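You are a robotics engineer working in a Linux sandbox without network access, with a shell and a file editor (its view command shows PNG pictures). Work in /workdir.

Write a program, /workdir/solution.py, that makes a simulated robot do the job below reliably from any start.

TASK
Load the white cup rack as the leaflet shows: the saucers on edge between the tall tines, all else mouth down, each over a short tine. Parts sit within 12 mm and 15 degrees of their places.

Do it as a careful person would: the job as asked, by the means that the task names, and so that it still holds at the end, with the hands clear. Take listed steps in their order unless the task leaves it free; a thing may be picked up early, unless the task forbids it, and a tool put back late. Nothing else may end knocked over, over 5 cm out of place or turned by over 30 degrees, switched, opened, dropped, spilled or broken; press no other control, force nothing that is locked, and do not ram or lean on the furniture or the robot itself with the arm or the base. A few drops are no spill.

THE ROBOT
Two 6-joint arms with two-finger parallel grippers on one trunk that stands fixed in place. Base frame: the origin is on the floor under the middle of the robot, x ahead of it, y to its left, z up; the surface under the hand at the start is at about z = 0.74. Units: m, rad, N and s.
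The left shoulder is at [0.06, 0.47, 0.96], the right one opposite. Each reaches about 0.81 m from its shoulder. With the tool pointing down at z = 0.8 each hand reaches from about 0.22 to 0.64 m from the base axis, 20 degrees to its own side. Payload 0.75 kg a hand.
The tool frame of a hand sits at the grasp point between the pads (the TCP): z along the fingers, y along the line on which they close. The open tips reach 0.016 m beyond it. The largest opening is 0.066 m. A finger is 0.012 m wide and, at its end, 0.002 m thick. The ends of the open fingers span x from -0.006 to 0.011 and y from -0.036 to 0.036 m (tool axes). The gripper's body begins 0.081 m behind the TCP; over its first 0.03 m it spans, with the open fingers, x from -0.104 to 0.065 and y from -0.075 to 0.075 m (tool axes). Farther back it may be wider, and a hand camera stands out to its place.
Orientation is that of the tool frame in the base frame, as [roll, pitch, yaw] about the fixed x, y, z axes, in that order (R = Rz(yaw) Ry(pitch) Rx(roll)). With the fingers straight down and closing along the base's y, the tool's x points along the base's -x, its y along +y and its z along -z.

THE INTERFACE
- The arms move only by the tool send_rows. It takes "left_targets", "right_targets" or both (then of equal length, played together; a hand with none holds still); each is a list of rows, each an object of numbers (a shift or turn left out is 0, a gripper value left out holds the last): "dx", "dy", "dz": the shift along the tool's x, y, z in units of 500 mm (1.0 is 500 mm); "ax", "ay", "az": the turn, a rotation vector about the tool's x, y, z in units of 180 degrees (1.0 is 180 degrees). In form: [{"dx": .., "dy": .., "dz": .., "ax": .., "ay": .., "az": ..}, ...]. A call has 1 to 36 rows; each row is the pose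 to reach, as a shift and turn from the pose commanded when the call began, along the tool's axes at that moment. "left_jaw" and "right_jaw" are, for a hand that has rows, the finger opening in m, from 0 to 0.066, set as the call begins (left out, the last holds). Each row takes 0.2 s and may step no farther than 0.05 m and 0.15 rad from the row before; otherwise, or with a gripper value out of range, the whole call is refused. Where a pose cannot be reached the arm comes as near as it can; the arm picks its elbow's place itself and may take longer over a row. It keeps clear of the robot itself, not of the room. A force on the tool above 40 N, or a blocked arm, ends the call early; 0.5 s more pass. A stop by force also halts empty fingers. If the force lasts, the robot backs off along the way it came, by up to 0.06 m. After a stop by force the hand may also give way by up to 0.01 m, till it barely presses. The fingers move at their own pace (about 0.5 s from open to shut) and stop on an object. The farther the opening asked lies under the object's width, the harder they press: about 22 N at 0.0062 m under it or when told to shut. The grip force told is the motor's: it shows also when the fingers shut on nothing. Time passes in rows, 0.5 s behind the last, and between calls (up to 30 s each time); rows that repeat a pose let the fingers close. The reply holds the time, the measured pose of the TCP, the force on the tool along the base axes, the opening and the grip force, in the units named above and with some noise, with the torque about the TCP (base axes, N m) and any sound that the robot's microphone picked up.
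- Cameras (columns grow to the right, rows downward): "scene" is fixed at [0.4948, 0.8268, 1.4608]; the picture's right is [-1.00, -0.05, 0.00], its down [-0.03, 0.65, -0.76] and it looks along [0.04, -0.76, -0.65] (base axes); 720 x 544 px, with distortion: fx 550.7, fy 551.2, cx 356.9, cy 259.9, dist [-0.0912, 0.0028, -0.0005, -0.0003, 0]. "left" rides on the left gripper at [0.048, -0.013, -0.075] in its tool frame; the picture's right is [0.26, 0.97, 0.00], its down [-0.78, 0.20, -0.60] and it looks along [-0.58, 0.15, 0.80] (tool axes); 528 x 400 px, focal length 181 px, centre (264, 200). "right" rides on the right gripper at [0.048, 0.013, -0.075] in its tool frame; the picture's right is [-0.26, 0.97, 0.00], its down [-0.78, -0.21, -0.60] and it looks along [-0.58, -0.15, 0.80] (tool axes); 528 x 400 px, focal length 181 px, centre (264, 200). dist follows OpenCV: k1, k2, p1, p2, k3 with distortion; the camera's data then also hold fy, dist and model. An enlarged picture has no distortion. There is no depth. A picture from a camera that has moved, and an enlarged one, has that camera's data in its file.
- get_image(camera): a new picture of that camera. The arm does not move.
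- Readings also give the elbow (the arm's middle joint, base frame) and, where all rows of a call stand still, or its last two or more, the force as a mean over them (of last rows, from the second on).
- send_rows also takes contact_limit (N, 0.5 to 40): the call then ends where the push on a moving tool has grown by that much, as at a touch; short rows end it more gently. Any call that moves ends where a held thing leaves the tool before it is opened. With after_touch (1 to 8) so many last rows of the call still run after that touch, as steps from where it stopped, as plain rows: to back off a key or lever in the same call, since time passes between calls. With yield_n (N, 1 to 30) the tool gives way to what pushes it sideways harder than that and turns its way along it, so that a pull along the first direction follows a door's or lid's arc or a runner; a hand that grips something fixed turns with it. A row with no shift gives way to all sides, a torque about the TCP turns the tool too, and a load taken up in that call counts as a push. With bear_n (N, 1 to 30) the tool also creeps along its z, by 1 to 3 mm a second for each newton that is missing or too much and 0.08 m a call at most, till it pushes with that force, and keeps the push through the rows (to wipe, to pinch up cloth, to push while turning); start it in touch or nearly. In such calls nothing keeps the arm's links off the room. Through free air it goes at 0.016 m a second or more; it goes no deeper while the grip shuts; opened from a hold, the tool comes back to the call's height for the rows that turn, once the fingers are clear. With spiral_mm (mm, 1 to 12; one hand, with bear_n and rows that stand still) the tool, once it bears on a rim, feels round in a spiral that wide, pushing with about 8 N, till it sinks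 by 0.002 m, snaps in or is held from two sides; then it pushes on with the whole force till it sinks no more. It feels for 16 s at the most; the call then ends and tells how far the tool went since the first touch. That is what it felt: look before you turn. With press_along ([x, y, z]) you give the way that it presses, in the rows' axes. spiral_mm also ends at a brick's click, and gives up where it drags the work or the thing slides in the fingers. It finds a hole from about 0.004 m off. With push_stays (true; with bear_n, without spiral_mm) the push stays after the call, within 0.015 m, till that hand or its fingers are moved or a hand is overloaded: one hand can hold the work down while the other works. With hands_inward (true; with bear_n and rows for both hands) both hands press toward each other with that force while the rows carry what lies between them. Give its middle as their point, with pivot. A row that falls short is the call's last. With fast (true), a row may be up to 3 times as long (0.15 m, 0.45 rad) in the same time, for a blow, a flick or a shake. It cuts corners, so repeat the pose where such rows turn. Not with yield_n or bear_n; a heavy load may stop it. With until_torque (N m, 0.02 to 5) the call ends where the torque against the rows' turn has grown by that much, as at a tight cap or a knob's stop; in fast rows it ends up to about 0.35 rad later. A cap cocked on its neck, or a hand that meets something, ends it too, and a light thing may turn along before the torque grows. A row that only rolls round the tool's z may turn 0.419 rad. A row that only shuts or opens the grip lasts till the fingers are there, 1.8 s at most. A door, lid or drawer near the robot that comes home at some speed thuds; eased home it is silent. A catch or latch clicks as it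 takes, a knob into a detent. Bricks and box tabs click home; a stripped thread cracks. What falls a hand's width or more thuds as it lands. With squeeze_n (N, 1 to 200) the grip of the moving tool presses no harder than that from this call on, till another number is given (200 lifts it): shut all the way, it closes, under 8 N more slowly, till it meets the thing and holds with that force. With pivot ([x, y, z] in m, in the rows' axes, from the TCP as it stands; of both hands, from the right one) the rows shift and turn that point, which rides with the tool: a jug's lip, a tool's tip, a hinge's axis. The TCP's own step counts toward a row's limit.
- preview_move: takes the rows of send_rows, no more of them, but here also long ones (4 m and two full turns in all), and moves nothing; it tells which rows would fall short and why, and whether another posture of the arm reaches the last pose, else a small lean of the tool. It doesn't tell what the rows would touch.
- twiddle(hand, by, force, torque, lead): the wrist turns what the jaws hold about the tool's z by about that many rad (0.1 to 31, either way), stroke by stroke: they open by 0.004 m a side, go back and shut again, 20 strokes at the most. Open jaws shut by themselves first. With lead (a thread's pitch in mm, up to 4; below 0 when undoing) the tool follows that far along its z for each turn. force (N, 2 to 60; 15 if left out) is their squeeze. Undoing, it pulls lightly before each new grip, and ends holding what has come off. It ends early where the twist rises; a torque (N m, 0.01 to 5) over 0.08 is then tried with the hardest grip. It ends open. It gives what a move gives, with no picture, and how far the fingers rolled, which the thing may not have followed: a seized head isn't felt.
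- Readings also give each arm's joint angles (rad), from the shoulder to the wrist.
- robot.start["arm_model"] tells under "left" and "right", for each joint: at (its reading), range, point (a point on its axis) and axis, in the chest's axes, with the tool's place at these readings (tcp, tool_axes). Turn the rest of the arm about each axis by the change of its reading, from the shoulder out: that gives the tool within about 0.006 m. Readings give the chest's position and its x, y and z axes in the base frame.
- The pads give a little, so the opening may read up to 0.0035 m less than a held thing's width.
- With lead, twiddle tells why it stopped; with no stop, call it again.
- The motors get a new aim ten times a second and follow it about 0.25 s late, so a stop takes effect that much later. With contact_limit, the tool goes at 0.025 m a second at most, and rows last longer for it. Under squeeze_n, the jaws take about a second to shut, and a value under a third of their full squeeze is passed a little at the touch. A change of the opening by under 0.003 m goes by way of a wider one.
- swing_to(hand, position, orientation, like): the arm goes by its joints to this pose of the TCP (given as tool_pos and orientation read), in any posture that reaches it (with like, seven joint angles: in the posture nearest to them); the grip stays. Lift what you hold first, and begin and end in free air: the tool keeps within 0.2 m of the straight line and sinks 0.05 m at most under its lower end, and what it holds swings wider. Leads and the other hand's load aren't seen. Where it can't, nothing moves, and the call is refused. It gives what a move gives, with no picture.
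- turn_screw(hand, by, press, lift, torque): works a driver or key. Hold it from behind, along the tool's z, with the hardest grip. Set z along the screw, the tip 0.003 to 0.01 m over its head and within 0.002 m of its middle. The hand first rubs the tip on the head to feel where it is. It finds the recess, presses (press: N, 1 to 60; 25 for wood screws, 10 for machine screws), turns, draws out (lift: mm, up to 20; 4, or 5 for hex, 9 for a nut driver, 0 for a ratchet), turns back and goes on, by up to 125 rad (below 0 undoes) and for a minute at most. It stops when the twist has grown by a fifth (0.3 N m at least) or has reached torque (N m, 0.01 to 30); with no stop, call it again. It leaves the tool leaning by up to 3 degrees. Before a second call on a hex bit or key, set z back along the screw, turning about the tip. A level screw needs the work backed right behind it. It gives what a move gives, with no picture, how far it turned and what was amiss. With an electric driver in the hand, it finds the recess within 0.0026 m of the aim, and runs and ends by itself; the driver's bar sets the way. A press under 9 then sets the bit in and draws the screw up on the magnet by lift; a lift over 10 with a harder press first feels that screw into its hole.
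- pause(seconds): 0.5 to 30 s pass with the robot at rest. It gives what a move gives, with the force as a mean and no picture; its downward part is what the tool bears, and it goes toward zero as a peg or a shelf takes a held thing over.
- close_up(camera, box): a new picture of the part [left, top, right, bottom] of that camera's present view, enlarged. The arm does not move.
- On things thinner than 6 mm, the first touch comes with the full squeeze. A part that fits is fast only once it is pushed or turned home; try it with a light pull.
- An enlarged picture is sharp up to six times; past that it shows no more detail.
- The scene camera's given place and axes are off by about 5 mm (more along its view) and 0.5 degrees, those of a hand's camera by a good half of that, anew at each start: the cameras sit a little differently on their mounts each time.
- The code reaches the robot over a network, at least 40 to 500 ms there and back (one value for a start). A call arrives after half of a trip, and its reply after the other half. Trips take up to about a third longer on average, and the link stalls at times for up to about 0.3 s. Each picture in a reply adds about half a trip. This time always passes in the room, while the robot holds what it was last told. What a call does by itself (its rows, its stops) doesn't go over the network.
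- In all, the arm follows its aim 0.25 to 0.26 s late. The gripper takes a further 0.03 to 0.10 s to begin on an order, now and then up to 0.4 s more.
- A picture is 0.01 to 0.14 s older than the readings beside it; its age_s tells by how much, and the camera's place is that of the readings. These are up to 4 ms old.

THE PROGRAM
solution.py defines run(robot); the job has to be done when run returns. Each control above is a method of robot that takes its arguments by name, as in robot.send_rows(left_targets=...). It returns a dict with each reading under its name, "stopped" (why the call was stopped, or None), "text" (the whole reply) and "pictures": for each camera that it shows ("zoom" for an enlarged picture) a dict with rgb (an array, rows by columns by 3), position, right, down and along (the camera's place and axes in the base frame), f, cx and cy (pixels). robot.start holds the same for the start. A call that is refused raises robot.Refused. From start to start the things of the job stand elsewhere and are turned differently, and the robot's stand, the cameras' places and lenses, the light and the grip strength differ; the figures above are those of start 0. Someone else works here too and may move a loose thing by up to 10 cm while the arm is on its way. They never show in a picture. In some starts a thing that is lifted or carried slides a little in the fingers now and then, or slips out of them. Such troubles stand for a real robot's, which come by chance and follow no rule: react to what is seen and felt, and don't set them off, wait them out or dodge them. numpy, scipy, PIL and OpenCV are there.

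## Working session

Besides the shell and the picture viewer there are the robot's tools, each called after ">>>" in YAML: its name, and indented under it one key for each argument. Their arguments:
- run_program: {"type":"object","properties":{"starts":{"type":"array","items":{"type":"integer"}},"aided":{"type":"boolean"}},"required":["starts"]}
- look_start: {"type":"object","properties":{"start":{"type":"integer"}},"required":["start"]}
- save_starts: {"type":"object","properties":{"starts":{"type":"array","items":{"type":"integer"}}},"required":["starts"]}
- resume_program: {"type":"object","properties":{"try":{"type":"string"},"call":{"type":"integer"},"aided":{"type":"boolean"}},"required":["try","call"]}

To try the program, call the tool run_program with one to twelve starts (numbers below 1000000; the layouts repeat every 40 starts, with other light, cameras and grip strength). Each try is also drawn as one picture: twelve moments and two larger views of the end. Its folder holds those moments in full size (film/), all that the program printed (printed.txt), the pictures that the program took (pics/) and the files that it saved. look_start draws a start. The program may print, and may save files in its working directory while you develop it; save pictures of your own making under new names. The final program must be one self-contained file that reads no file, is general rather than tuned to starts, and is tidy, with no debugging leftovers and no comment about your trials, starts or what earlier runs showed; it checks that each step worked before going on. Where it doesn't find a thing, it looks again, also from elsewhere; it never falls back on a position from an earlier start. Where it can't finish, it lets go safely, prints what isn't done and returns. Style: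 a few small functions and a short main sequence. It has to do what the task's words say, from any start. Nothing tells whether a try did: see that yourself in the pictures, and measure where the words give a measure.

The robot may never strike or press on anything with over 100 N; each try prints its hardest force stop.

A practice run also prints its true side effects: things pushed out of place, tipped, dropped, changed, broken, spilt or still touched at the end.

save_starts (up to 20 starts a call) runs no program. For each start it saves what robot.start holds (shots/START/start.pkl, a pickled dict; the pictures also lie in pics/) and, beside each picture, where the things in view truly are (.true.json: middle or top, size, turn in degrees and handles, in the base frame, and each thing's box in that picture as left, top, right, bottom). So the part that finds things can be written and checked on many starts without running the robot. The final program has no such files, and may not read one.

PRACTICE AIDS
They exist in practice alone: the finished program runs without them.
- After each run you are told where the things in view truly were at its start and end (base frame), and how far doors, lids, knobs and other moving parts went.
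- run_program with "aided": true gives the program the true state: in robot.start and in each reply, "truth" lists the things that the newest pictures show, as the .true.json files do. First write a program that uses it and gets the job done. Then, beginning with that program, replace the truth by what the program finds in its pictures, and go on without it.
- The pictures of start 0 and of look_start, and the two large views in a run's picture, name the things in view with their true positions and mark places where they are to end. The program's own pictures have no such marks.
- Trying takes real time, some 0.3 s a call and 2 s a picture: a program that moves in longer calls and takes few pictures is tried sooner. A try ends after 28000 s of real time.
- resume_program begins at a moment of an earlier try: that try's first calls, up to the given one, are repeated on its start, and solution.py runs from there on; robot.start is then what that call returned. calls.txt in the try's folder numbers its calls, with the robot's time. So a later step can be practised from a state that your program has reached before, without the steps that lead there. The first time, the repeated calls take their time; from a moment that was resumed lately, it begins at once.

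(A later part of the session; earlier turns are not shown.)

```bash
cd /workdir && ls && cat src/10_geom.py src/20_view.py src/25_hand.py src/30_arm.py
```

```text
__pycache__
bak
dev
layouts.txt
pics
runs
shots
solution.py
src
start0
"""Load the cup rack: saucers into the slots, cups, glasses and egg cups mouth down over their tines."""
from contextlib import suppress
from copy import copy
from functools import cache
from itertools import product

import cv2
import numpy as np
from scipy.optimize import least_squares
from scipy.spatial import cKDTree
from scipy.spatial.transform import Rotation

X, Y, Z = np.eye(3)


class Trouble(Exception):
    """A step did not work."""


class Hopeless(Trouble):
    """Another attempt would not do better."""


# ---------------------------------------------------------------- geometry; most of it works on stacks, too

def length(v):
    return np.linalg.norm(v, axis=-1)


def unit(v):
    return np.asarray(v) / length(v)[..., None]


def turn(vector):
    """Rotation matrix of a rotation vector."""
    vector = np.array(vector, float)
    return Rotation.from_rotvec(vector.reshape(-1, 3)).as_matrix().reshape(vector.shape + (3,))


def turn_of(matrix):
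    return Rotation.from_matrix(matrix).as_rotvec()


def angle(a, b):
    return np.arccos(np.clip((unit(a) * unit(b)).sum(-1), -1, 1))


def pose(rotation, position=(0, 0, 0)):
    out = np.zeros(np.broadcast_shapes(np.shape(rotation)[:-2], np.shape(position)[:-1]) + (4, 4))
    out[..., :3, :3], out[..., :3, 3], out[..., 3, 3] = rotation, position, 1
    return out


def spun(axis, angles):
    """Poses turned about an axis."""
    return pose(turn(np.multiply.outer(angles, axis)))


def small(six):
    """Pose of a shift and a rotation vector."""
    return pose(turn(six[..., 3:]), six[..., :3])


def frame(position, z, y):
    """Pose with the given z axis and its y axis as near to y as can be."""
    z, y = np.broadcast_arrays(unit(z), y)
    x = unit(np.cross(y, z))
    return pose(np.stack([x, np.cross(z, x), z], -1), position)


def moved(by):
    return pose(np.eye(3), by)


def shifted(where, by):
    return pose(where[..., :3, :3], where[..., :3, 3] + by)


def backed(tool, by):
    """A tool pose drawn back along its fingers."""
    return shifted(tool, -by * tool[..., :3, 2])


def apply(where, points):
    origin = where[..., :3, 3] if np.ndim(points) == 1 else where[..., None, :3, 3]
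    return np.asarray(points) @ np.swapaxes(where[..., :3, :3], -1, -2) + origin


def inverse(where):
    return np.linalg.inv(where)


def between(a, b, step, step_turn):
    """Evenly spaced poses from a (left out) to b."""
    shift, spin = b[:3, 3] - a[:3, 3], turn_of(b[:3, :3] @ a[:3, :3].T)
    count = int(np.ceil(max(length(shift) / step, length(spin) / step_turn, 1)))
    share = np.arange(1, count + 1)[:, None] / count
    return pose(turn(spin * share) @ a[:3, :3], a[:3, 3] + shift * share)


def pairs(a, b):
    """Each pose of a times each of b."""
    return (np.reshape(a, (-1, 1, 4, 4)) @ np.reshape(b, (1, -1, 4, 4))).reshape(-1, 4, 4)


def grid(*values):
    return np.array(list(product(*values)), float)


def shortfall(value, wanted):
    """A cost that is 0 from the wanted value up and 1 at a value of 0."""
    return np.maximum(0, 1 - value / wanted) ** 2


def descend(cost, rounds, count=80):
    """Six numbers of about the size 1 that cost least. Each round, a cloud of trials moves toward its best members."""
    random, middle, spread = np.random.default_rng(0), np.zeros((1, 6)), 0.4 * np.eye(6)
    for each in rounds:
        steps = random.multivariate_normal(np.zeros(6), spread, count)
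        best = steps[np.argsort(cost(middle + steps, each))[:12]]
        middle, spread = middle + best.mean(0), 0.3 * spread + 0.7 * best.T @ best / len(best)
    return middle


def circle(count):
    return np.arange(count) * 2 * np.pi / count


def ring(count):
    """Unit vectors round the z axis."""
    return np.column_stack([np.cos(circle(count)), np.sin(circle(count)), np.zeros(count)])


def segment(a, b, spacing):
    return np.linspace(a, b, int(length(np.subtract(b, a)) / spacing) + 2)


def box(low, high, spacing):
    """Points on the faces of a box."""
    points = grid(*(segment([a], [b], spacing)[:, 0] for a, b in zip(low, high)))
    return points[(np.isclose(points, low) | np.isclose(points, high)).any(1)]

# ---------------------------------------------------------------- pictures

class View:
    """A hand camera's picture and its pose: `told` as read, `pose` as believed."""

    def __init__(self, picture):
        self.rgb = picture["rgb"]
        self.focal, self.centre = picture["f"], np.array([picture["cx"], picture["cy"]])
        self.told = self.pose = frame(picture["position"], picture["along"], picture["down"])
        self.hidden, self.layers = np.zeros(self.rgb.shape[:2], bool), {}

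    @property
    def eye(self):
        return self.pose[:3, 3]

    def without(self, parts):
        """This view, the pixels that some convex parts may cover marked as hidden."""
        mask, view = self.hidden.astype(np.uint8), copy(self)
        for part in parts:
            part = part[(part - self.eye) @ self.pose[:3, 2] > 0.012]
            if len(part) > 2:
                hull = cv2.convexHull(self.project(part).round().astype(np.int32))
                cv2.fillConvexPoly(mask, hull, 1)
                cv2.polylines(mask, [hull], True, 1, int(self.focal / 30))
        view.hidden, view.layers = mask > 0, {}
        return view

    def project(self, points, camera=None):
        """Pixels of points; those behind the camera fall far outside the picture."""
        local = apply(inverse(self.pose if camera is None else camera), points)
        return self.centre + self.focal * local[..., :2] / np.maximum(local[..., 2:], 1e-4)

    def on_plane(self, pixels, height):
        """Where the rays of these pixels meet a level plane."""
        rays = np.column_stack([(pixels - self.centre) / self.focal, np.ones(len(pixels))]) @ self.pose[:3, :3].T
        return self.eye + rays * (height - self.eye[2]) / np.minimum(rays[:, 2:], -1e-3)

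    def shows(self, points):
        """Which of these points lie in the picture and clear of the hands."""
        return sample(np.float32(self.hidden), self.project(points)[None])[0] == 0

    def holds(self, pixels, margin=2):
        return ((pixels > margin) & (pixels < np.array(self.rgb.shape[1::-1]) - 1 - margin)).all(-1)

    def scale(self, points):
        """Pixels per metre at these points."""
        return self.focal / np.maximum((points - self.eye) @ self.pose[:3, 2], 0.02)

    def chroma(self, blur):
        """Logarithms of the red, green and blue layers."""
        return np.moveaxis(np.log(cv2.GaussianBlur(self.rgb.astype(np.float32), (0, 0), blur) + 8), 2, 0)


def sample(layers, pixels):
    """Values of a picture's layers at a table of pixels; NaN outside the picture."""
    parts = np.array_split(np.clip(pixels, -9, 9999).astype(np.float32), len(pixels) // 30000 + 1)
    values = np.vstack([cv2.remap(layers, part, None, cv2.INTER_LINEAR, borderValue=[np.nan] * 3) for part in parts])
    return values.reshape(pixels.shape[:2] + layers.shape[2:])


# ---------------------------------------------------------------- the gripper's shape

OPEN = 0.066
PAD = np.array([0.0025, 0, 0.008])  # middle of the pads in the tool's frame
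FINGER = np.array([[16, -3, 8, 0, 2.5], [0, -6, 11, 0.5, 9], [-20, -13, 17, 2, 19], [-40, -22, 27, 3, 29],
                   [-50, -26, 31, 4, 30], [-76, -19, 22, 6, 28]]) / 1000  # z, x from and to, y inside and outside
BODY_BOXES = np.array([[[-22, -77, -102], [24, 77, -77]], [[24, -26, -94], [58, 26, -73]],
                       [[-36, -24, -230], [24, 24, -102]], [[-111, -22, -142], [-36, 22, -96]]]) / 1000


@cache
def body_points(spacing):
    return [box(low, high, spacing) for low, high in BODY_BOXES]


@cache
def finger_points():
    """Points on the surface of a finger whose inner face lies at y = 0."""
    points = []
    for z in np.r_[np.arange(0.016, -0.03, -0.005), np.arange(-0.036, -0.077, -0.008)]:
        left, right, inner, outer = (np.interp(-z, -FINGER[:, 0], column) for column in FINGER.T[1:])
        corners = np.array([[left, inner, z], [right, inner, z], [right, outer, z], [left, outer, z]])
        points += [segment(a, b, 0.007)[1:] for a, b in zip(corners, np.roll(corners, 1, 0))]
    return np.vstack(points)


def gripper(opening, spacing=0.013):
    """Points on each of the gripper's convex parts, the fingers first."""
    return [(finger_points() + Y * opening / 2) * [1, side, 1] for side in (1, -1)] + body_points(spacing)

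# ---------------------------------------------------------------- arms

UPPER_ARM, FOREARM, HAND, ELBOW_BEND = 0.30594, 0.3, 0.1997, 0.1974
STRETCH = 0.605  # the wrist goes no farther from the shoulder
PLAY = np.array([0.002, 0.0, 0.0075, 0.003, 0.004, 0.003])  # by which friction holds each joint back
FOREARM_POINTS = box([-0.03, -0.04, -FOREARM], [0.03, 0.04, 0.02], 0.03)
NIMBLE = np.array([1, 0, 1, 1, 1, 1])
BLOCKED = 0.007  # a hand that stays farther from its goal, and gets no nearer, has met something
JOINT_STEP = np.array([0.06, 0.06, 0.08, 0.12, 0.12, 0.13])


class Arm:
    """One arm. Its poses are true ones: the joint readings corrected by the calibrated offsets."""

    def __init__(self, robot, side, both):
        self.robot, self.side, self.sign, self.both = robot, side, 1 if side == "left" else -1, both
        model = robot.start["arm_model"][side]
        self.shoulder = np.add(robot.start["chest position"], model["point"][1])
        self.range = np.delete(model["range"], 2, 0)
        self.limits = self.range + [0.12, -0.12]
        self.limits[1, 1] = self.range[1, 1] + 0.02  # the arm's weight takes the shoulder all the way down
        self.limits[2, 0], self.limits[4] = 0.42, (0.25, 1.9)  # neither a straight elbow nor a straight wrist
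        self.offset, self.load = np.zeros(6), None
        self.read(robot.start)
        self.start_anew(astray=False)
        self.wide = View(robot.start["pictures"][side])
        self.told_mount = self.mount = inverse(self.forward(self.reading)) @ self.wide.told

    def wrist(self, q):
        waist = shifted(spun(Z, -self.sign * q[..., 0]), self.shoulder)
        elbow = waist @ spun(Y, q[..., 1] + ELBOW_BEND) @ moved(UPPER_ARM * Z)
        return elbow @ spun(Y, q[..., 2] - ELBOW_BEND) @ moved(FOREARM * Z) @ spun(Z, -self.sign * q[..., 3])

    def forward(self, q):
        """Tool pose at these joint angles."""
        return backed(self.wrist(q) @ spun(Y, q[..., 4]) @ spun(Z, -self.sign * q[..., 5]), -HAND)

    def points(self, q, opening, load=None):
        """Points on the gripper, the thing in it and the forearm at these joint angles."""
        hand = np.vstack(gripper(opening) + ([apply(load.grip, load.kind.surface)] if load else []))
        return np.concatenate([apply(self.forward(q), hand), apply(self.wrist(q), FOREARM_POINTS)], -2)

    def solve(self, tool):
        """Joint angles for a tool pose, the elbow up and the wrist bent the usual way."""
        wrist = backed(tool, HAND)[..., :3, 3] - self.shoulder
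        far, slope = np.minimum(length(wrist), STRETCH), angle(wrist, Z)
        heading = np.arctan2(wrist[..., 1], wrist[..., 0])
        upper = slope - np.arccos(np.clip((UPPER_ARM ** 2 + far ** 2 - FOREARM ** 2) / (2 * UPPER_ARM * far), -1, 1))
        lower = slope + np.arccos(np.clip((FOREARM ** 2 + far ** 2 - UPPER_ARM ** 2) / (2 * FOREARM * far), -1, 1))
        m = spun(Y, -lower) @ spun(Z, -heading) @ tool
        return np.stack([-self.sign * heading, upper - ELBOW_BEND, lower - upper + ELBOW_BEND,
                         -self.sign * np.arctan2(m[..., 1, 2], m[..., 0, 2]), np.arccos(m[..., 2, 2].clip(-1, 1)),
                         -self.sign * np.arctan2(m[..., 2, 1], -m[..., 2, 0])], -1)

    def ease(self, *tools):
        """By how much the joints keep off their limits on a short way through these poses; below 0 if they do not."""
        q = np.array([self.solve(tool) for tool in tools])
        room = np.minimum(q - self.limits[:, 0], self.limits[:, 1] - q).min((0, -1))
        return np.where(np.ptp(q, axis=0).max(-1) < 1.5, room, -1)

    def read(self, reply):
        self.reply, self.width = reply, reply[self.side + "_width"]
        self.reading = np.delete(reply[self.side + "_joint angles"], 2)
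        if self.load:
            self.load.pose = self.pose @ self.load.grip

    def start_anew(self, astray):
        """Take the present posture for the commanded one; `astray` tells that this is only a guess."""
        self.wish, self.aim, self.way, self.trim = self.joints, self.reading.copy(), np.zeros(6), np.zeros(6)
        self.astray = astray

    def confirm_aim(self):
        """Name the commanded pose outright, so that the robot and this program agree on it again."""
        tool = self.forward(self.aim)
        with suppress(self.robot.Refused):
            self.robot.swing_to(hand=self.side, position=tool[:3, 3].tolist(), like=np.insert(self.aim, 2, 0).tolist(),
                                orientation=Rotation.from_matrix(tool[:3, :3]).as_euler("xyz").tolist())
            self.astray = False

    @property
    def joints(self):
        return self.reading + self.offset

    @property
    def pose(self):
        return self.forward(self.joints)

    def lead(self, q):
        """The command that brings the joints to q: it leads them on their present way, most when lifting."""
        reach = length((self.forward(q)[:3, 3] - self.shoulder)[:2])
        aim = q - self.offset + self.trim + PLAY * self.way
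        aim[1:3] += [-0.009 - 0.06 * reach if self.way[1] < 0 else -0.006, -0.005]
        aim[2] = max(aim[2], 0.3)
        return aim.clip(*(self.range + [0.003, -0.003]).T)

    def follow(self, path, jaw=None, shoulder=None):
        """Send the arm along these true joint angles; `shoulder` is a command for that joint to keep."""
        poses, last = [self.forward(self.aim)], self.joints
        for q in path:
            moving = np.abs(q - last) > 0.004
            self.way, last = np.where(moving, np.sign(q - last), self.way), np.where(moving, q, last)
            self.wish, self.aim = q, self.lead(q)
            self.aim[1] = self.aim[1] if shoulder is None else shoulder
            poses += list(between(poses[-1], self.forward(self.aim), 0.048, 0.145))
        self.send(poses + poses[-1:], jaw)

    def send(self, poses, jaw=None):
        """Command these poses; the first is the one commanded last."""
        for first in range(0, len(poses) - 1, 36):
            steps = inverse(poses[first]) @ poses[first + 1:first + 37]
            rows = [dict(zip(("dx", "dy", "dz", "ax", "ay", "az"), row))
                    for row in np.column_stack([steps[:, :3, 3] / 0.5, turn_of(steps[:, :3, :3]) / np.pi]).tolist()]
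            order = {self.side + "_targets": rows} | ({} if jaw is None else {self.side + "_jaw": float(jaw)})
            try:
                reply = self.robot.send_rows(**order)
            except self.robot.Refused as refusal:
                reply = self.reply | {"stopped": str(refusal)}
            for arm in self.both:
                arm.read(reply)
            if reply["stopped"] or "out of reach" in reply["text"]:
                for arm in self.both if reply["stopped"] else [self]:
                    arm.start_anew(astray=True)
                raise Trouble(f"the {self.side} arm did not finish a move: {reply['stopped'] or 'out of reach'}")

    def line(self, *goals):
        """Move the tool straight from pose to pose."""
        legs = [between(start, goal, 0.015, 0.06) for start, goal in zip((self.pose, *goals), goals)]
        self.follow(self.solve(np.vstack(legs)))

    def swing(self, *postures, jaw=None):
        """Move joint by joint through these postures."""
        self.trim = np.zeros(6)
        self.follow(joint_path(self.joints, *postures), jaw)

    def miss(self, goal):
        return goal[:3, 3] - self.pose[:3, 3]

    def settle(self, goal, within):
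        """Correct what is left of a move, with all joints but the sticky shoulder; False if the hand is held back."""
        def misses(change):
            tool = self.forward(self.joints + NIMBLE * change)
            return np.r_[tool[:3, 3] - goal[:3, 3], 0.05 * turn_of(tool[:3, :3] @ goal[:3, :3].T), 0.02 * change]

        for patience in (1, 1, 1, 2, 2):
            before, shoulder = self.miss(goal), self.aim[1]
            if length(before / within) < patience:
                break
            self.trim += 0.7 * NIMBLE * (self.wish - self.joints).clip(-0.03, 0.03)
            self.follow([self.joints + NIMBLE * least_squares(misses, np.zeros(6), max_nfev=5).x], shoulder=shoulder)
            left = self.miss(goal) @ unit(before)
            if left > BLOCKED and left > 0.8 * length(before):
                return False
        return length(self.miss(goal)) < 2 * BLOCKED

    def jaw(self, opening, rest=4):
        self.send([self.forward(self.aim)] * (rest + 1), opening)

    def camera(self, view, offset=None, mount=None):
        """True pose of the hand's camera when a picture was taken."""
        q = self.solve(view.told @ inverse(self.told_mount))
        return self.forward(q + (self.offset if offset is None else offset)) @ (self.mount if mount is None else mount)

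    def look(self, at=None):
        """A picture of the hand's camera; enlarged to the part that shows some points, if these are given."""
        if at is None:
            view = View(self.robot.get_image(camera=self.side)["pictures"][self.side])
        else:
            pixels, full = self.wide.project(at, self.pose @ self.mount), np.array(self.wide.rgb.shape[1::-1])
            size = full * np.clip((np.ptp(pixels, axis=0) / full).max(), 0.25, 0.7)
            corner = np.clip((pixels.min(0) + pixels.max(0) - size) / 2, 0, full - size)
            reply = self.robot.close_up(camera=self.side, box=np.r_[corner, corner + size].tolist())
            view = View(reply["pictures"]["zoom"])
        view.pose = self.camera(view)
        return view.without([apply(view.pose @ inverse(self.mount), part) for part in gripper(self.width)[:3]])


def both_arms(robot):
    arms = []
    arms += [Arm(robot, side, arms) for side in ("left", "right")]
    return arms


def joint_path(*postures):
    """Small, even steps of the joints from the first posture (left out) through the others."""
    return np.vstack([np.linspace(a, b, int(np.abs((b - a) / JOINT_STEP).max()) + 2)[1:]
                      for a, b in zip(postures, postures[1:])])
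```

```bash
cd /workdir && cat src/60_cell.py src/70_plan.py
```

```text
# ---------------------------------------------------------------- the room, and moving and looking in it

ROOMY = 0.035  # more room than this is of no use
WALL = -0.63  # the wall on the right, in the mat's frame
BENCH = np.array([0.185, 0.835])  # the front and the top of the robot's own stand
RAISE = np.array([0, -0.14, 0, 0, 0, 0])  # lifts the hand at the shoulder
PEGS = np.vstack([segment([x, y, -0.06], [x, y, 0.021], 0.004) for x in (-0.0235, 0.0235) for y in (-0.012, 0.012)]
                 + [box([x - 0.007, -0.035, -0.06], [x + 0.007, 0.035, -0.047], 0.006) for x in (-0.042, 0.042)])


class Cell:
    """What is known about the arms, the rack and the things. The mat's frame lies where the rack stood at first."""

    def __init__(self, arms):
        self.arms, self.things, self.fallen, self.tried = arms, [], [], np.zeros((0, 3))
        self.random, self.unrest = np.random.default_rng(0), 0
        self.rack, views = calibrate(arms)
        self.mat, self.level = self.rack, self.rack[2, 3] - 0.003  # between the mat and the bare table
        self.leaflet = find_leaflet(views, self.mat)
        self.fixed = apply(self.leaflet, Leaflet.surface)

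    def other(self, arm):
        return self.arms[arm is self.arms[0]]

    def nearer(self, point):
        return min(self.arms, key=lambda arm: length(point - arm.shoulder))

    def loose(self, kind):
        return [thing for thing in self.things if thing.kind is kind and not thing.loaded]

    def tries(self, thing):
        """How often a hand has set out for a thing at that spot."""
        return (length(self.tried - thing.middle) < 0.03).sum()

    def whim(self, count=None):
        """Random costs that grow from attempt to attempt, so that what has failed is not just done again."""
        return self.unrest * self.random.random(count)

    def room(self, *without):
        """A function that tells how far sets of points keep from everything but these arms and things."""
        things = [apply(thing.pose, thing.kind.surface) for thing in self.things if thing not in without]
        things += [thing.middle + PEGS for thing in self.loose(SAUCER)]
        arms = [arm.points(arm.joints, arm.width, arm.load) for arm in self.arms if arm not in without]
        tree = cKDTree(np.vstack([self.fixed, apply(self.rack, RACK)] + things + arms), balanced_tree=False)
        level = min([self.level] + [thing.underside - 0.003 for thing in self.things if thing in without])
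        return lambda points: np.min([tree.query(points, distance_upper_bound=ROOMY)[0].clip(0, ROOMY),
                                      points[..., 2] - level, points[..., 1] - self.mat[1, 3] - WALL,
                                      (points[..., ::2] - BENCH).max(-1)], (0, -1))

    def detours(self, arm, start, goal):
        """Postures that a move may pass through: first ever higher ones, then any."""
        for a, b in sorted(product(range(3), range(3)), key=sum):
            yield start + a * RAISE, goal + b * RAISE
        yield start + RAISE, *(np.r_[q[0], -0.1, 1.3, q[3:]] for q in (start, goal)), goal + RAISE
        yield start + RAISE, arm.solve(resting(arm)), goal + RAISE
        for spread in np.linspace(0.1, 0.5, 300):
            yield self.random.normal([start + RAISE, goal + RAISE], spread).clip(*arm.limits.T)

    def travel(self, arm, tool, jaw=None):
        """Move to a pose by the joints, on the way that keeps clearest of everything."""
        room, start, goal, ways = self.room(arm), arm.joints, arm.solve(tool), []
        for count, via in enumerate(self.detours(arm, start, goal)):
            path = joint_path(start, *via, goal)
            free = room(arm.points(np.vstack([start, path]), max(arm.width, jaw or 0), arm.load)[:, ::3])
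            if free.min() > min(free[0], free[-1], 0.015) - 0.003:
                ways.append((shortfall(free[1:-1], ROOMY).sum() + 0.01 * len(path), path))
            if ways and (count > 30 or free[2:-2].min(initial=1) > ROOMY - 0.005):
                return arm.swing(*min(ways, key=lambda way: way[0])[1], jaw=jaw)
        raise Trouble(f"the {arm.side} arm has no free way")

    def rest(self, arm):
        if length(arm.miss(resting(arm))) > 0.02 or arm.astray:
            self.travel(arm, resting(arm), None if arm.load else OPEN)
        if arm.astray:
            arm.confirm_aim()

    def make_way(self, arm, tools):
        """Send the other arm to rest if this one would come near it at one of these poses."""
        other = self.other(arm)
        if cKDTree(other.points(other.joints, OPEN)).query(arm.points(arm.solve(tools), arm.width))[0].min() < 0.03:
            self.rest(other)

    def look(self, arm, point, radius):
        """An enlarged picture of what lies round a point; what the other hand may cover is marked."""
        view, other = arm.look(point + radius * np.vstack([np.eye(3), -np.eye(3)])), self.other(arm)
        return view.without([apply(other.pose, part) for part in gripper(other.width)])

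    def gaze(self, arm, point, distance, cost):
        """Bring a camera to where it sees a point; `cost` judges the directions from the point to the camera."""
        tools = gazes(arm, point, distance * np.array([1, 1.2, 1.5]), (3, 15, 30, 45, 60, 75, 88))
        postures, eyes = arm.solve(tools), apply(tools, arm.mount[:3, 3]) - point
        costs = cost(unit(eyes)) + 2 * length(eyes) / distance + 0.2 * np.abs(postures - arm.joints).sum(1)
        room = self.room(arm)
        for best in np.argsort(costs + self.whim(len(costs)))[:600]:
            if room(arm.points(postures[best], OPEN)[::3]) > 0.03:
                return self.travel(arm, tools[best], OPEN)
        raise Trouble(f"the {arm.side} camera finds no place to look from")

    def look_twice(self, spot, radius):
        """Two pictures of a spot, one from above and one from a little aside."""
        arm = self.nearer(spot)
        self.rest(self.other(arm))
        self.gaze(arm, spot, 0.15 + radius, lambda way: 3 * np.abs(angle(way, Z) - 0.35))
        first = self.look(arm, spot, radius)
        before = first.eye - spot
        self.gaze(arm, spot, 0.15 + radius, lambda way: 4 * np.abs(angle(way, before) - 0.6) + 2 * angle(way, Z))
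        return [first, self.look(arm, spot, radius)]

    def watch_rack(self, free):
        """Make sure that the rack has stayed; in doubt, a free hand looks at it from one place after another."""
        views = [arm.look() for arm in self.arms]
        for toward in self.random.normal([-0.4, 0.4 * free.sign, 1], 0.3, (6, 3)):
            if stands_at(views, self.rack):
                return
            camera, agreed = lock_rack(views[-1]) if len(views) > 3 else (None, 0)
            rack = rack_in(views[-1], camera, self.rack[2, 3]) if agreed > 450 else self.rack
            if not alike(rack, self.rack) and stands_at(views, rack):
                for thing in self.things:
                    thing.pose = rack @ inverse(self.rack) @ thing.pose if thing.loaded else thing.pose
                self.rack = rack
                raise Trouble("the rack has been moved")
            self.gaze(free, self.rack[:3, 3], 0.33, lambda way: 5 * angle(way, toward))
            views.append(free.look())

    def ground(self, spots, radius, step):
        """Points round some spots, on the table or on the rack's floor."""
        area = grid(*(np.arange(each.min() - radius, each.max() + radius, step) for each in spots.T[:2]), [self.level])
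        area = area[(length(area[:, None, :2] - spots[:, :2]).min(1) < radius) & (area[:, 1] > self.mat[1, 3] + WALL)]
        return area + np.outer((np.abs(apply(inverse(self.rack), area)) < RACK.max(0)).all(1), 0.011 * Z)

    def scan(self, spots, radius, kinds):
        """Look at spots and bring the list of loose things round them up to date; gives the pictures."""
        views = [view for spot in spots for view in self.look_twice(spot, radius)]
        for kind in kinds:
            for thing in self.loose(kind):
                if fitness(views, kind, thing.pose, 0.006, unseen=1) < 0.3:
                    self.things.remove(thing)
            for thing in detect(views, kind, self.ground(spots, radius, kind.step)):
                self.note(thing, views)
            extra = sum(thing.kind is kind for thing in self.things) - len(kind.places)
            for thing in sorted(self.loose(kind), key=lambda each: each.seen - 0.05 * self.tries(each))[:max(extra, 0)]:
                self.things.remove(thing)
        return views

    def note(self, thing, views):
        """Add a thing that was seen, unless it is a picture on the leaflet or a worse sight of a known one."""
        ahead, aside, _ = apply(inverse(self.leaflet), thing.middle)
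        same = [other for other in self.things if length(other.middle - thing.middle) < 0.032]
        if (ahead < 0 or abs(aside) > 0.21) and all(thing.seen > fitness(views, other.kind, other.pose)
                                                    and not other.loaded for other in same):
            self.things = [other for other in self.things if other not in same] + [thing]
        for each in same + [thing]:
            each.loaded = any(sits_at(each, place) for place in self.rack @ each.kind.places)

    def take_away(self, thing):
        """A thing has been lifted; the stand's pegs stay where a saucer was."""
        self.things.remove(thing)
        if thing.kind is SAUCER and apply(inverse(self.rack), thing.middle)[1] > RACK[:, 1].max():
            self.fixed = np.vstack([self.fixed, thing.middle + PEGS])

    def filled(self, place):
        """Whether a thing has been seen at a place, given in the rack's frame."""
        return any(thing.loaded and sits_at(thing, self.rack @ place) for thing in self.things)


def sits_at(thing, place):
    return length(thing.middle - place[:3, 3]) < 0.01 and angle(thing.pose[:3, 2], place[:3, 2]) < 0.22

# ---------------------------------------------------------------- choosing grips

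ABOVE = 0.09  # from how high a hand comes down to a thing, and how high it lifts it
CLEAR = 0.025  # how far it then goes along its fingers
AWAY = 0.075  # from how far a hand comes to the other's load
HANDOVER = 2  # what it costs to change hands
SPINS = spun(Z, circle(24))
ATTITUDES = pairs(pairs(spun(Z, circle(12)), spun(Y, np.radians([90, 110, 135, 160]))), spun(Z, circle(12)))


def strain(arm, tools):
    """What it costs an arm to come down to these tool poses and to rise from them; 99 and more if it cannot."""
    ease = arm.ease(tools, backed(tools, CLEAR), shifted(tools, ABOVE * Z))
    return np.where(ease > 0.02, 5 * shortfall(ease, 0.25), 99 - ease)


def stances(arm, room, poses, grips, costs, opening, slack=0.3):
    """The ways to come down to a thing at one of these poses with one of these grips, up to `slack` above the cheapest.

    Gives their costs, their tool poses and their grips' indices, the best first."""
    tools, found = pairs(pairs(poses, SPINS), grips), []
    postures, costs = arm.solve(tools), np.broadcast_to(costs, (len(poses), len(SPINS), len(grips))).ravel()
    costs = (costs + strain(arm, tools) + angle(tools[:, :3, 2], -Z) ** 2 + 0.1 * np.abs(postures[:, 5])
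             + 8 * shortfall(1 - np.abs(tools[:, 2, 1]), 0.8))
    order = np.argsort(costs)[:min((costs < 99).sum(), 600)]
    for batch in (order[first:first + 30] for first in range(0, len(order), 30)):
        if found and costs[batch[0]] > min(found)[0] + slack:
            break
        points = arm.points(postures[batch], opening)
        free = np.min([room(points), room(points[:, ::2] + 0.02 * Z),
                       room(points[:, 1::2] - CLEAR * tools[batch, None, :3, 2])], 0)
        found += [(costs[i] + 12 * shortfall(each, 0.013), i) for i, each in zip(batch, free) if each > 0.003]
    return [(cost, tools[i], i % len(grips)) for cost, i in sorted(found) if cost <= min(found)[0] + slack]


def by_the_tips(arm, room, thing, roll, opening):
    """The best way to take a beaker in a cramped spot, and its cost: askew, near an end or with the very fingertips."""
    axis, (ahead, aside, _) = thing.pose[:3, 2], thing.middle - arm.shoulder

    def tools(steps):
        heading, tilt, twist, height, depth, _ = (steps * [0.6, 0.5, 0.7, 0.025, 0.012, 0]).T
        turned = spun(Z, np.arctan2(aside, ahead) + heading) @ spun(Y, 2.5 + tilt) @ spun(Z, roll + twist)
        return shifted(turned, thing.middle + np.outer(height, axis)) @ moved(-PAD - np.outer(depth, Z))

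    def cost(steps, _=None):
        tool = tools(steps)
        pad, hand = apply(inverse(thing.pose) @ tool, PAD), np.vstack(gripper(opening, 0.006))
        poor = np.array([length(pad[:, :2]) / 0.01, tool[:, :3, 1] @ axis / 0.27,
                         (np.abs(pad[:, 2]) - thing.kind.height / 2 + 0.016).clip(0) / 0.011])
        costs = np.minimum(strain(arm, tool), 12 - 200 * arm.ease(tool).clip(max=0.02)) + (poor ** 2 + poor ** 8).sum(0)
        free = np.zeros((len(tool), len(hand)))
        free[costs < 30] = room(apply(tool[costs < 30], hand)[..., None, :])
        return costs + 15 * shortfall(free.min(1), 0.013) + shortfall(free, 0.006).sum(1).clip(0, 40) ** 0.5 * 8

    best = descend(cost, range(16), 150)
    return cost(best)[0], tools(best)[0]


def pick_stance(cell, thing, onward):
    """The best way to pick a thing up, or None: its cost, the tool's pose and the fingers' opening."""
    kind, arm, room = thing.kind, cell.nearer(thing.middle), cell.room(*cell.arms, thing)
    ways = stances(arm, room, thing.pose[None], kind.grips, onward[arm], kind.opening, 0.3 + cell.unrest)
    cramped = not ways or ways[0][0] > onward[arm][ways[0][2]] + 6
    ways = [(cost, tool, kind.opening) for cost, tool, _ in ways]
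    for roll in circle(2) if cramped and kind is not SAUCER else []:
        cost, tool = by_the_tips(arm, room, thing, roll, kind.release + 0.004)
        ways += [(cost + onward[arm].min() + HANDOVER, tool, kind.release + 0.004)] * int(cost < 16)
    return min(ways, key=lambda way: way[0] + cell.whim(), default=None)


def place_stances(cell, arm, kind, place, grips, costs, slack=0.3):
    """The ways to bring a thing to a place with one of these grips; the less askew, the better."""
    poses = shifted(spun(Z, kind.leeway) @ pose(place[:3, :3]), place[:3, 3])
    costs = 20 * np.abs(kind.leeway)[:, None, None] + costs
    return stances(arm, cell.room(*cell.arms), poses, grips, costs, kind.release, slack)


def put_stances(cell, arm, place):
    return place_stances(cell, arm, arm.load.kind, place, inverse(arm.load.grip)[None], 0)


def passing(kind, held, grips):
    """What it costs to pass a thing from a grip to each of these: the less room between the hands, the more."""
    hand = np.vstack(gripper(kind.opening) + gripper(kind.release - 0.012)[:2])
    tree = cKDTree(apply(held, hand), balanced_tree=False)
    free = tree.query(apply(grips, hand[::2]), distance_upper_bound=0.015)[0].min(1).clip(0, 0.015)
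    return np.where(free > 0.004, HANDOVER + 6 * shortfall(free, 0.015), np.inf)


@cache
def passings(kind):
    """The least cost of passing a thing from each of its grips to each other one."""
    grips = kind.grips[::2]
    costs = [passing(kind, held, pairs(SPINS[:13:2], grips)).reshape(-1, len(grips)).min(0) for held in grips]
    return np.kron(costs, np.ones((2, 2)))


def route(cell, kind, place):
    """For each arm and grip, the least cost of bringing a thing held so to a place, from hand to hand if need be."""
    costs = {arm: np.full(len(kind.grips), np.inf) for arm in cell.arms}
    for arm in cell.arms:
        for cost, _, index in place_stances(cell, arm, kind, place, kind.grips, kind.grip_costs, 3)[::-1]:
            costs[arm][index] = cost
    for arm in 3 * cell.arms:
        costs[arm] = np.minimum(costs[arm], kind.grip_costs + (passings(kind) + costs[cell.other(arm)]).min(1))
    return costs


def next_grips(cell, holder, place, onward):
    """The grips with which the other hand should take a thing, and their costs; none if the holder should put it."""
    kind, grips = holder.load.kind, pairs(SPINS[::2], holder.load.kind.grips)
    costs = passing(kind, inverse(holder.load.grip), grips) + np.tile(onward[cell.other(holder)], len(SPINS) // 2)
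    direct = put_stances(cell, holder, place)
    if direct and direct[0][0] < costs.min():
        return []
    if costs.min() == np.inf:
        raise Trouble(f"there is no way to bring the {kind.name} to its place")
    return [(costs[i], grips[i]) for i in np.argsort(costs)[:60] if costs[i] < costs.min() + 2]


def meeting_poses(cell):
    """Tool poses low over the rack, in which a hand may offer a thing."""
    spots = apply(cell.rack, grid((-0.08, -0.02, 0.04), (-0.12, -0.06, 0, 0.06, 0.12), (0.15, 0.19, 0.24)))
    return pairs(moved(spots), ATTITUDES)


def meeting(cell, holder, tools, options, spare):
    """The best of these poses of the holder and of these grips of the taker, or None.

    The hands keep `spare` metres from everything else, and their joints keep off their limits accordingly."""
    thing, taker = holder.load, cell.other(holder)
    ease = holder.ease(tools, backed(tools, AWAY))
    tools, ease = tools[ease > 4 * spare], ease[ease > 4 * spare]
    if not len(tools) or not options:
        return None
    costs = (2 * shortfall(ease, 0.35) + 0.2 * np.abs(holder.solve(tools) - holder.joints).sum(1)
             + 8 * length(tools[:, :3, 3] - apply(cell.rack, [-0.03, 0, 0.05])))
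    takes = pairs(tools @ thing.grip, [grip for _, grip in options])
    ease = taker.ease(takes, backed(takes, AWAY))
    costs = (np.add.outer(costs, [cost for cost, _ in options]).ravel() + 2 * shortfall(ease, 0.35)
             + 0.1 * np.abs(taker.solve(takes)[:, 3:] - [0, 1, 0]).sum(1) + 99 * (ease < 4 * spare))
    room = cell.room(*cell.arms)
    for best in np.argsort(costs + cell.whim(len(costs)))[:min(1500, (costs < 99).sum())]:
        tool, take = tools[best // len(options)], takes[best]
        if all(room(arm.points(arm.solve(np.array([each, backed(each, AWAY)])), OPEN, arm.load)[:, ::3]).min() > spare
               for arm, each in ((holder, tool), (taker, take))):
            return tool, options[best % len(options)][1]
    return None
```

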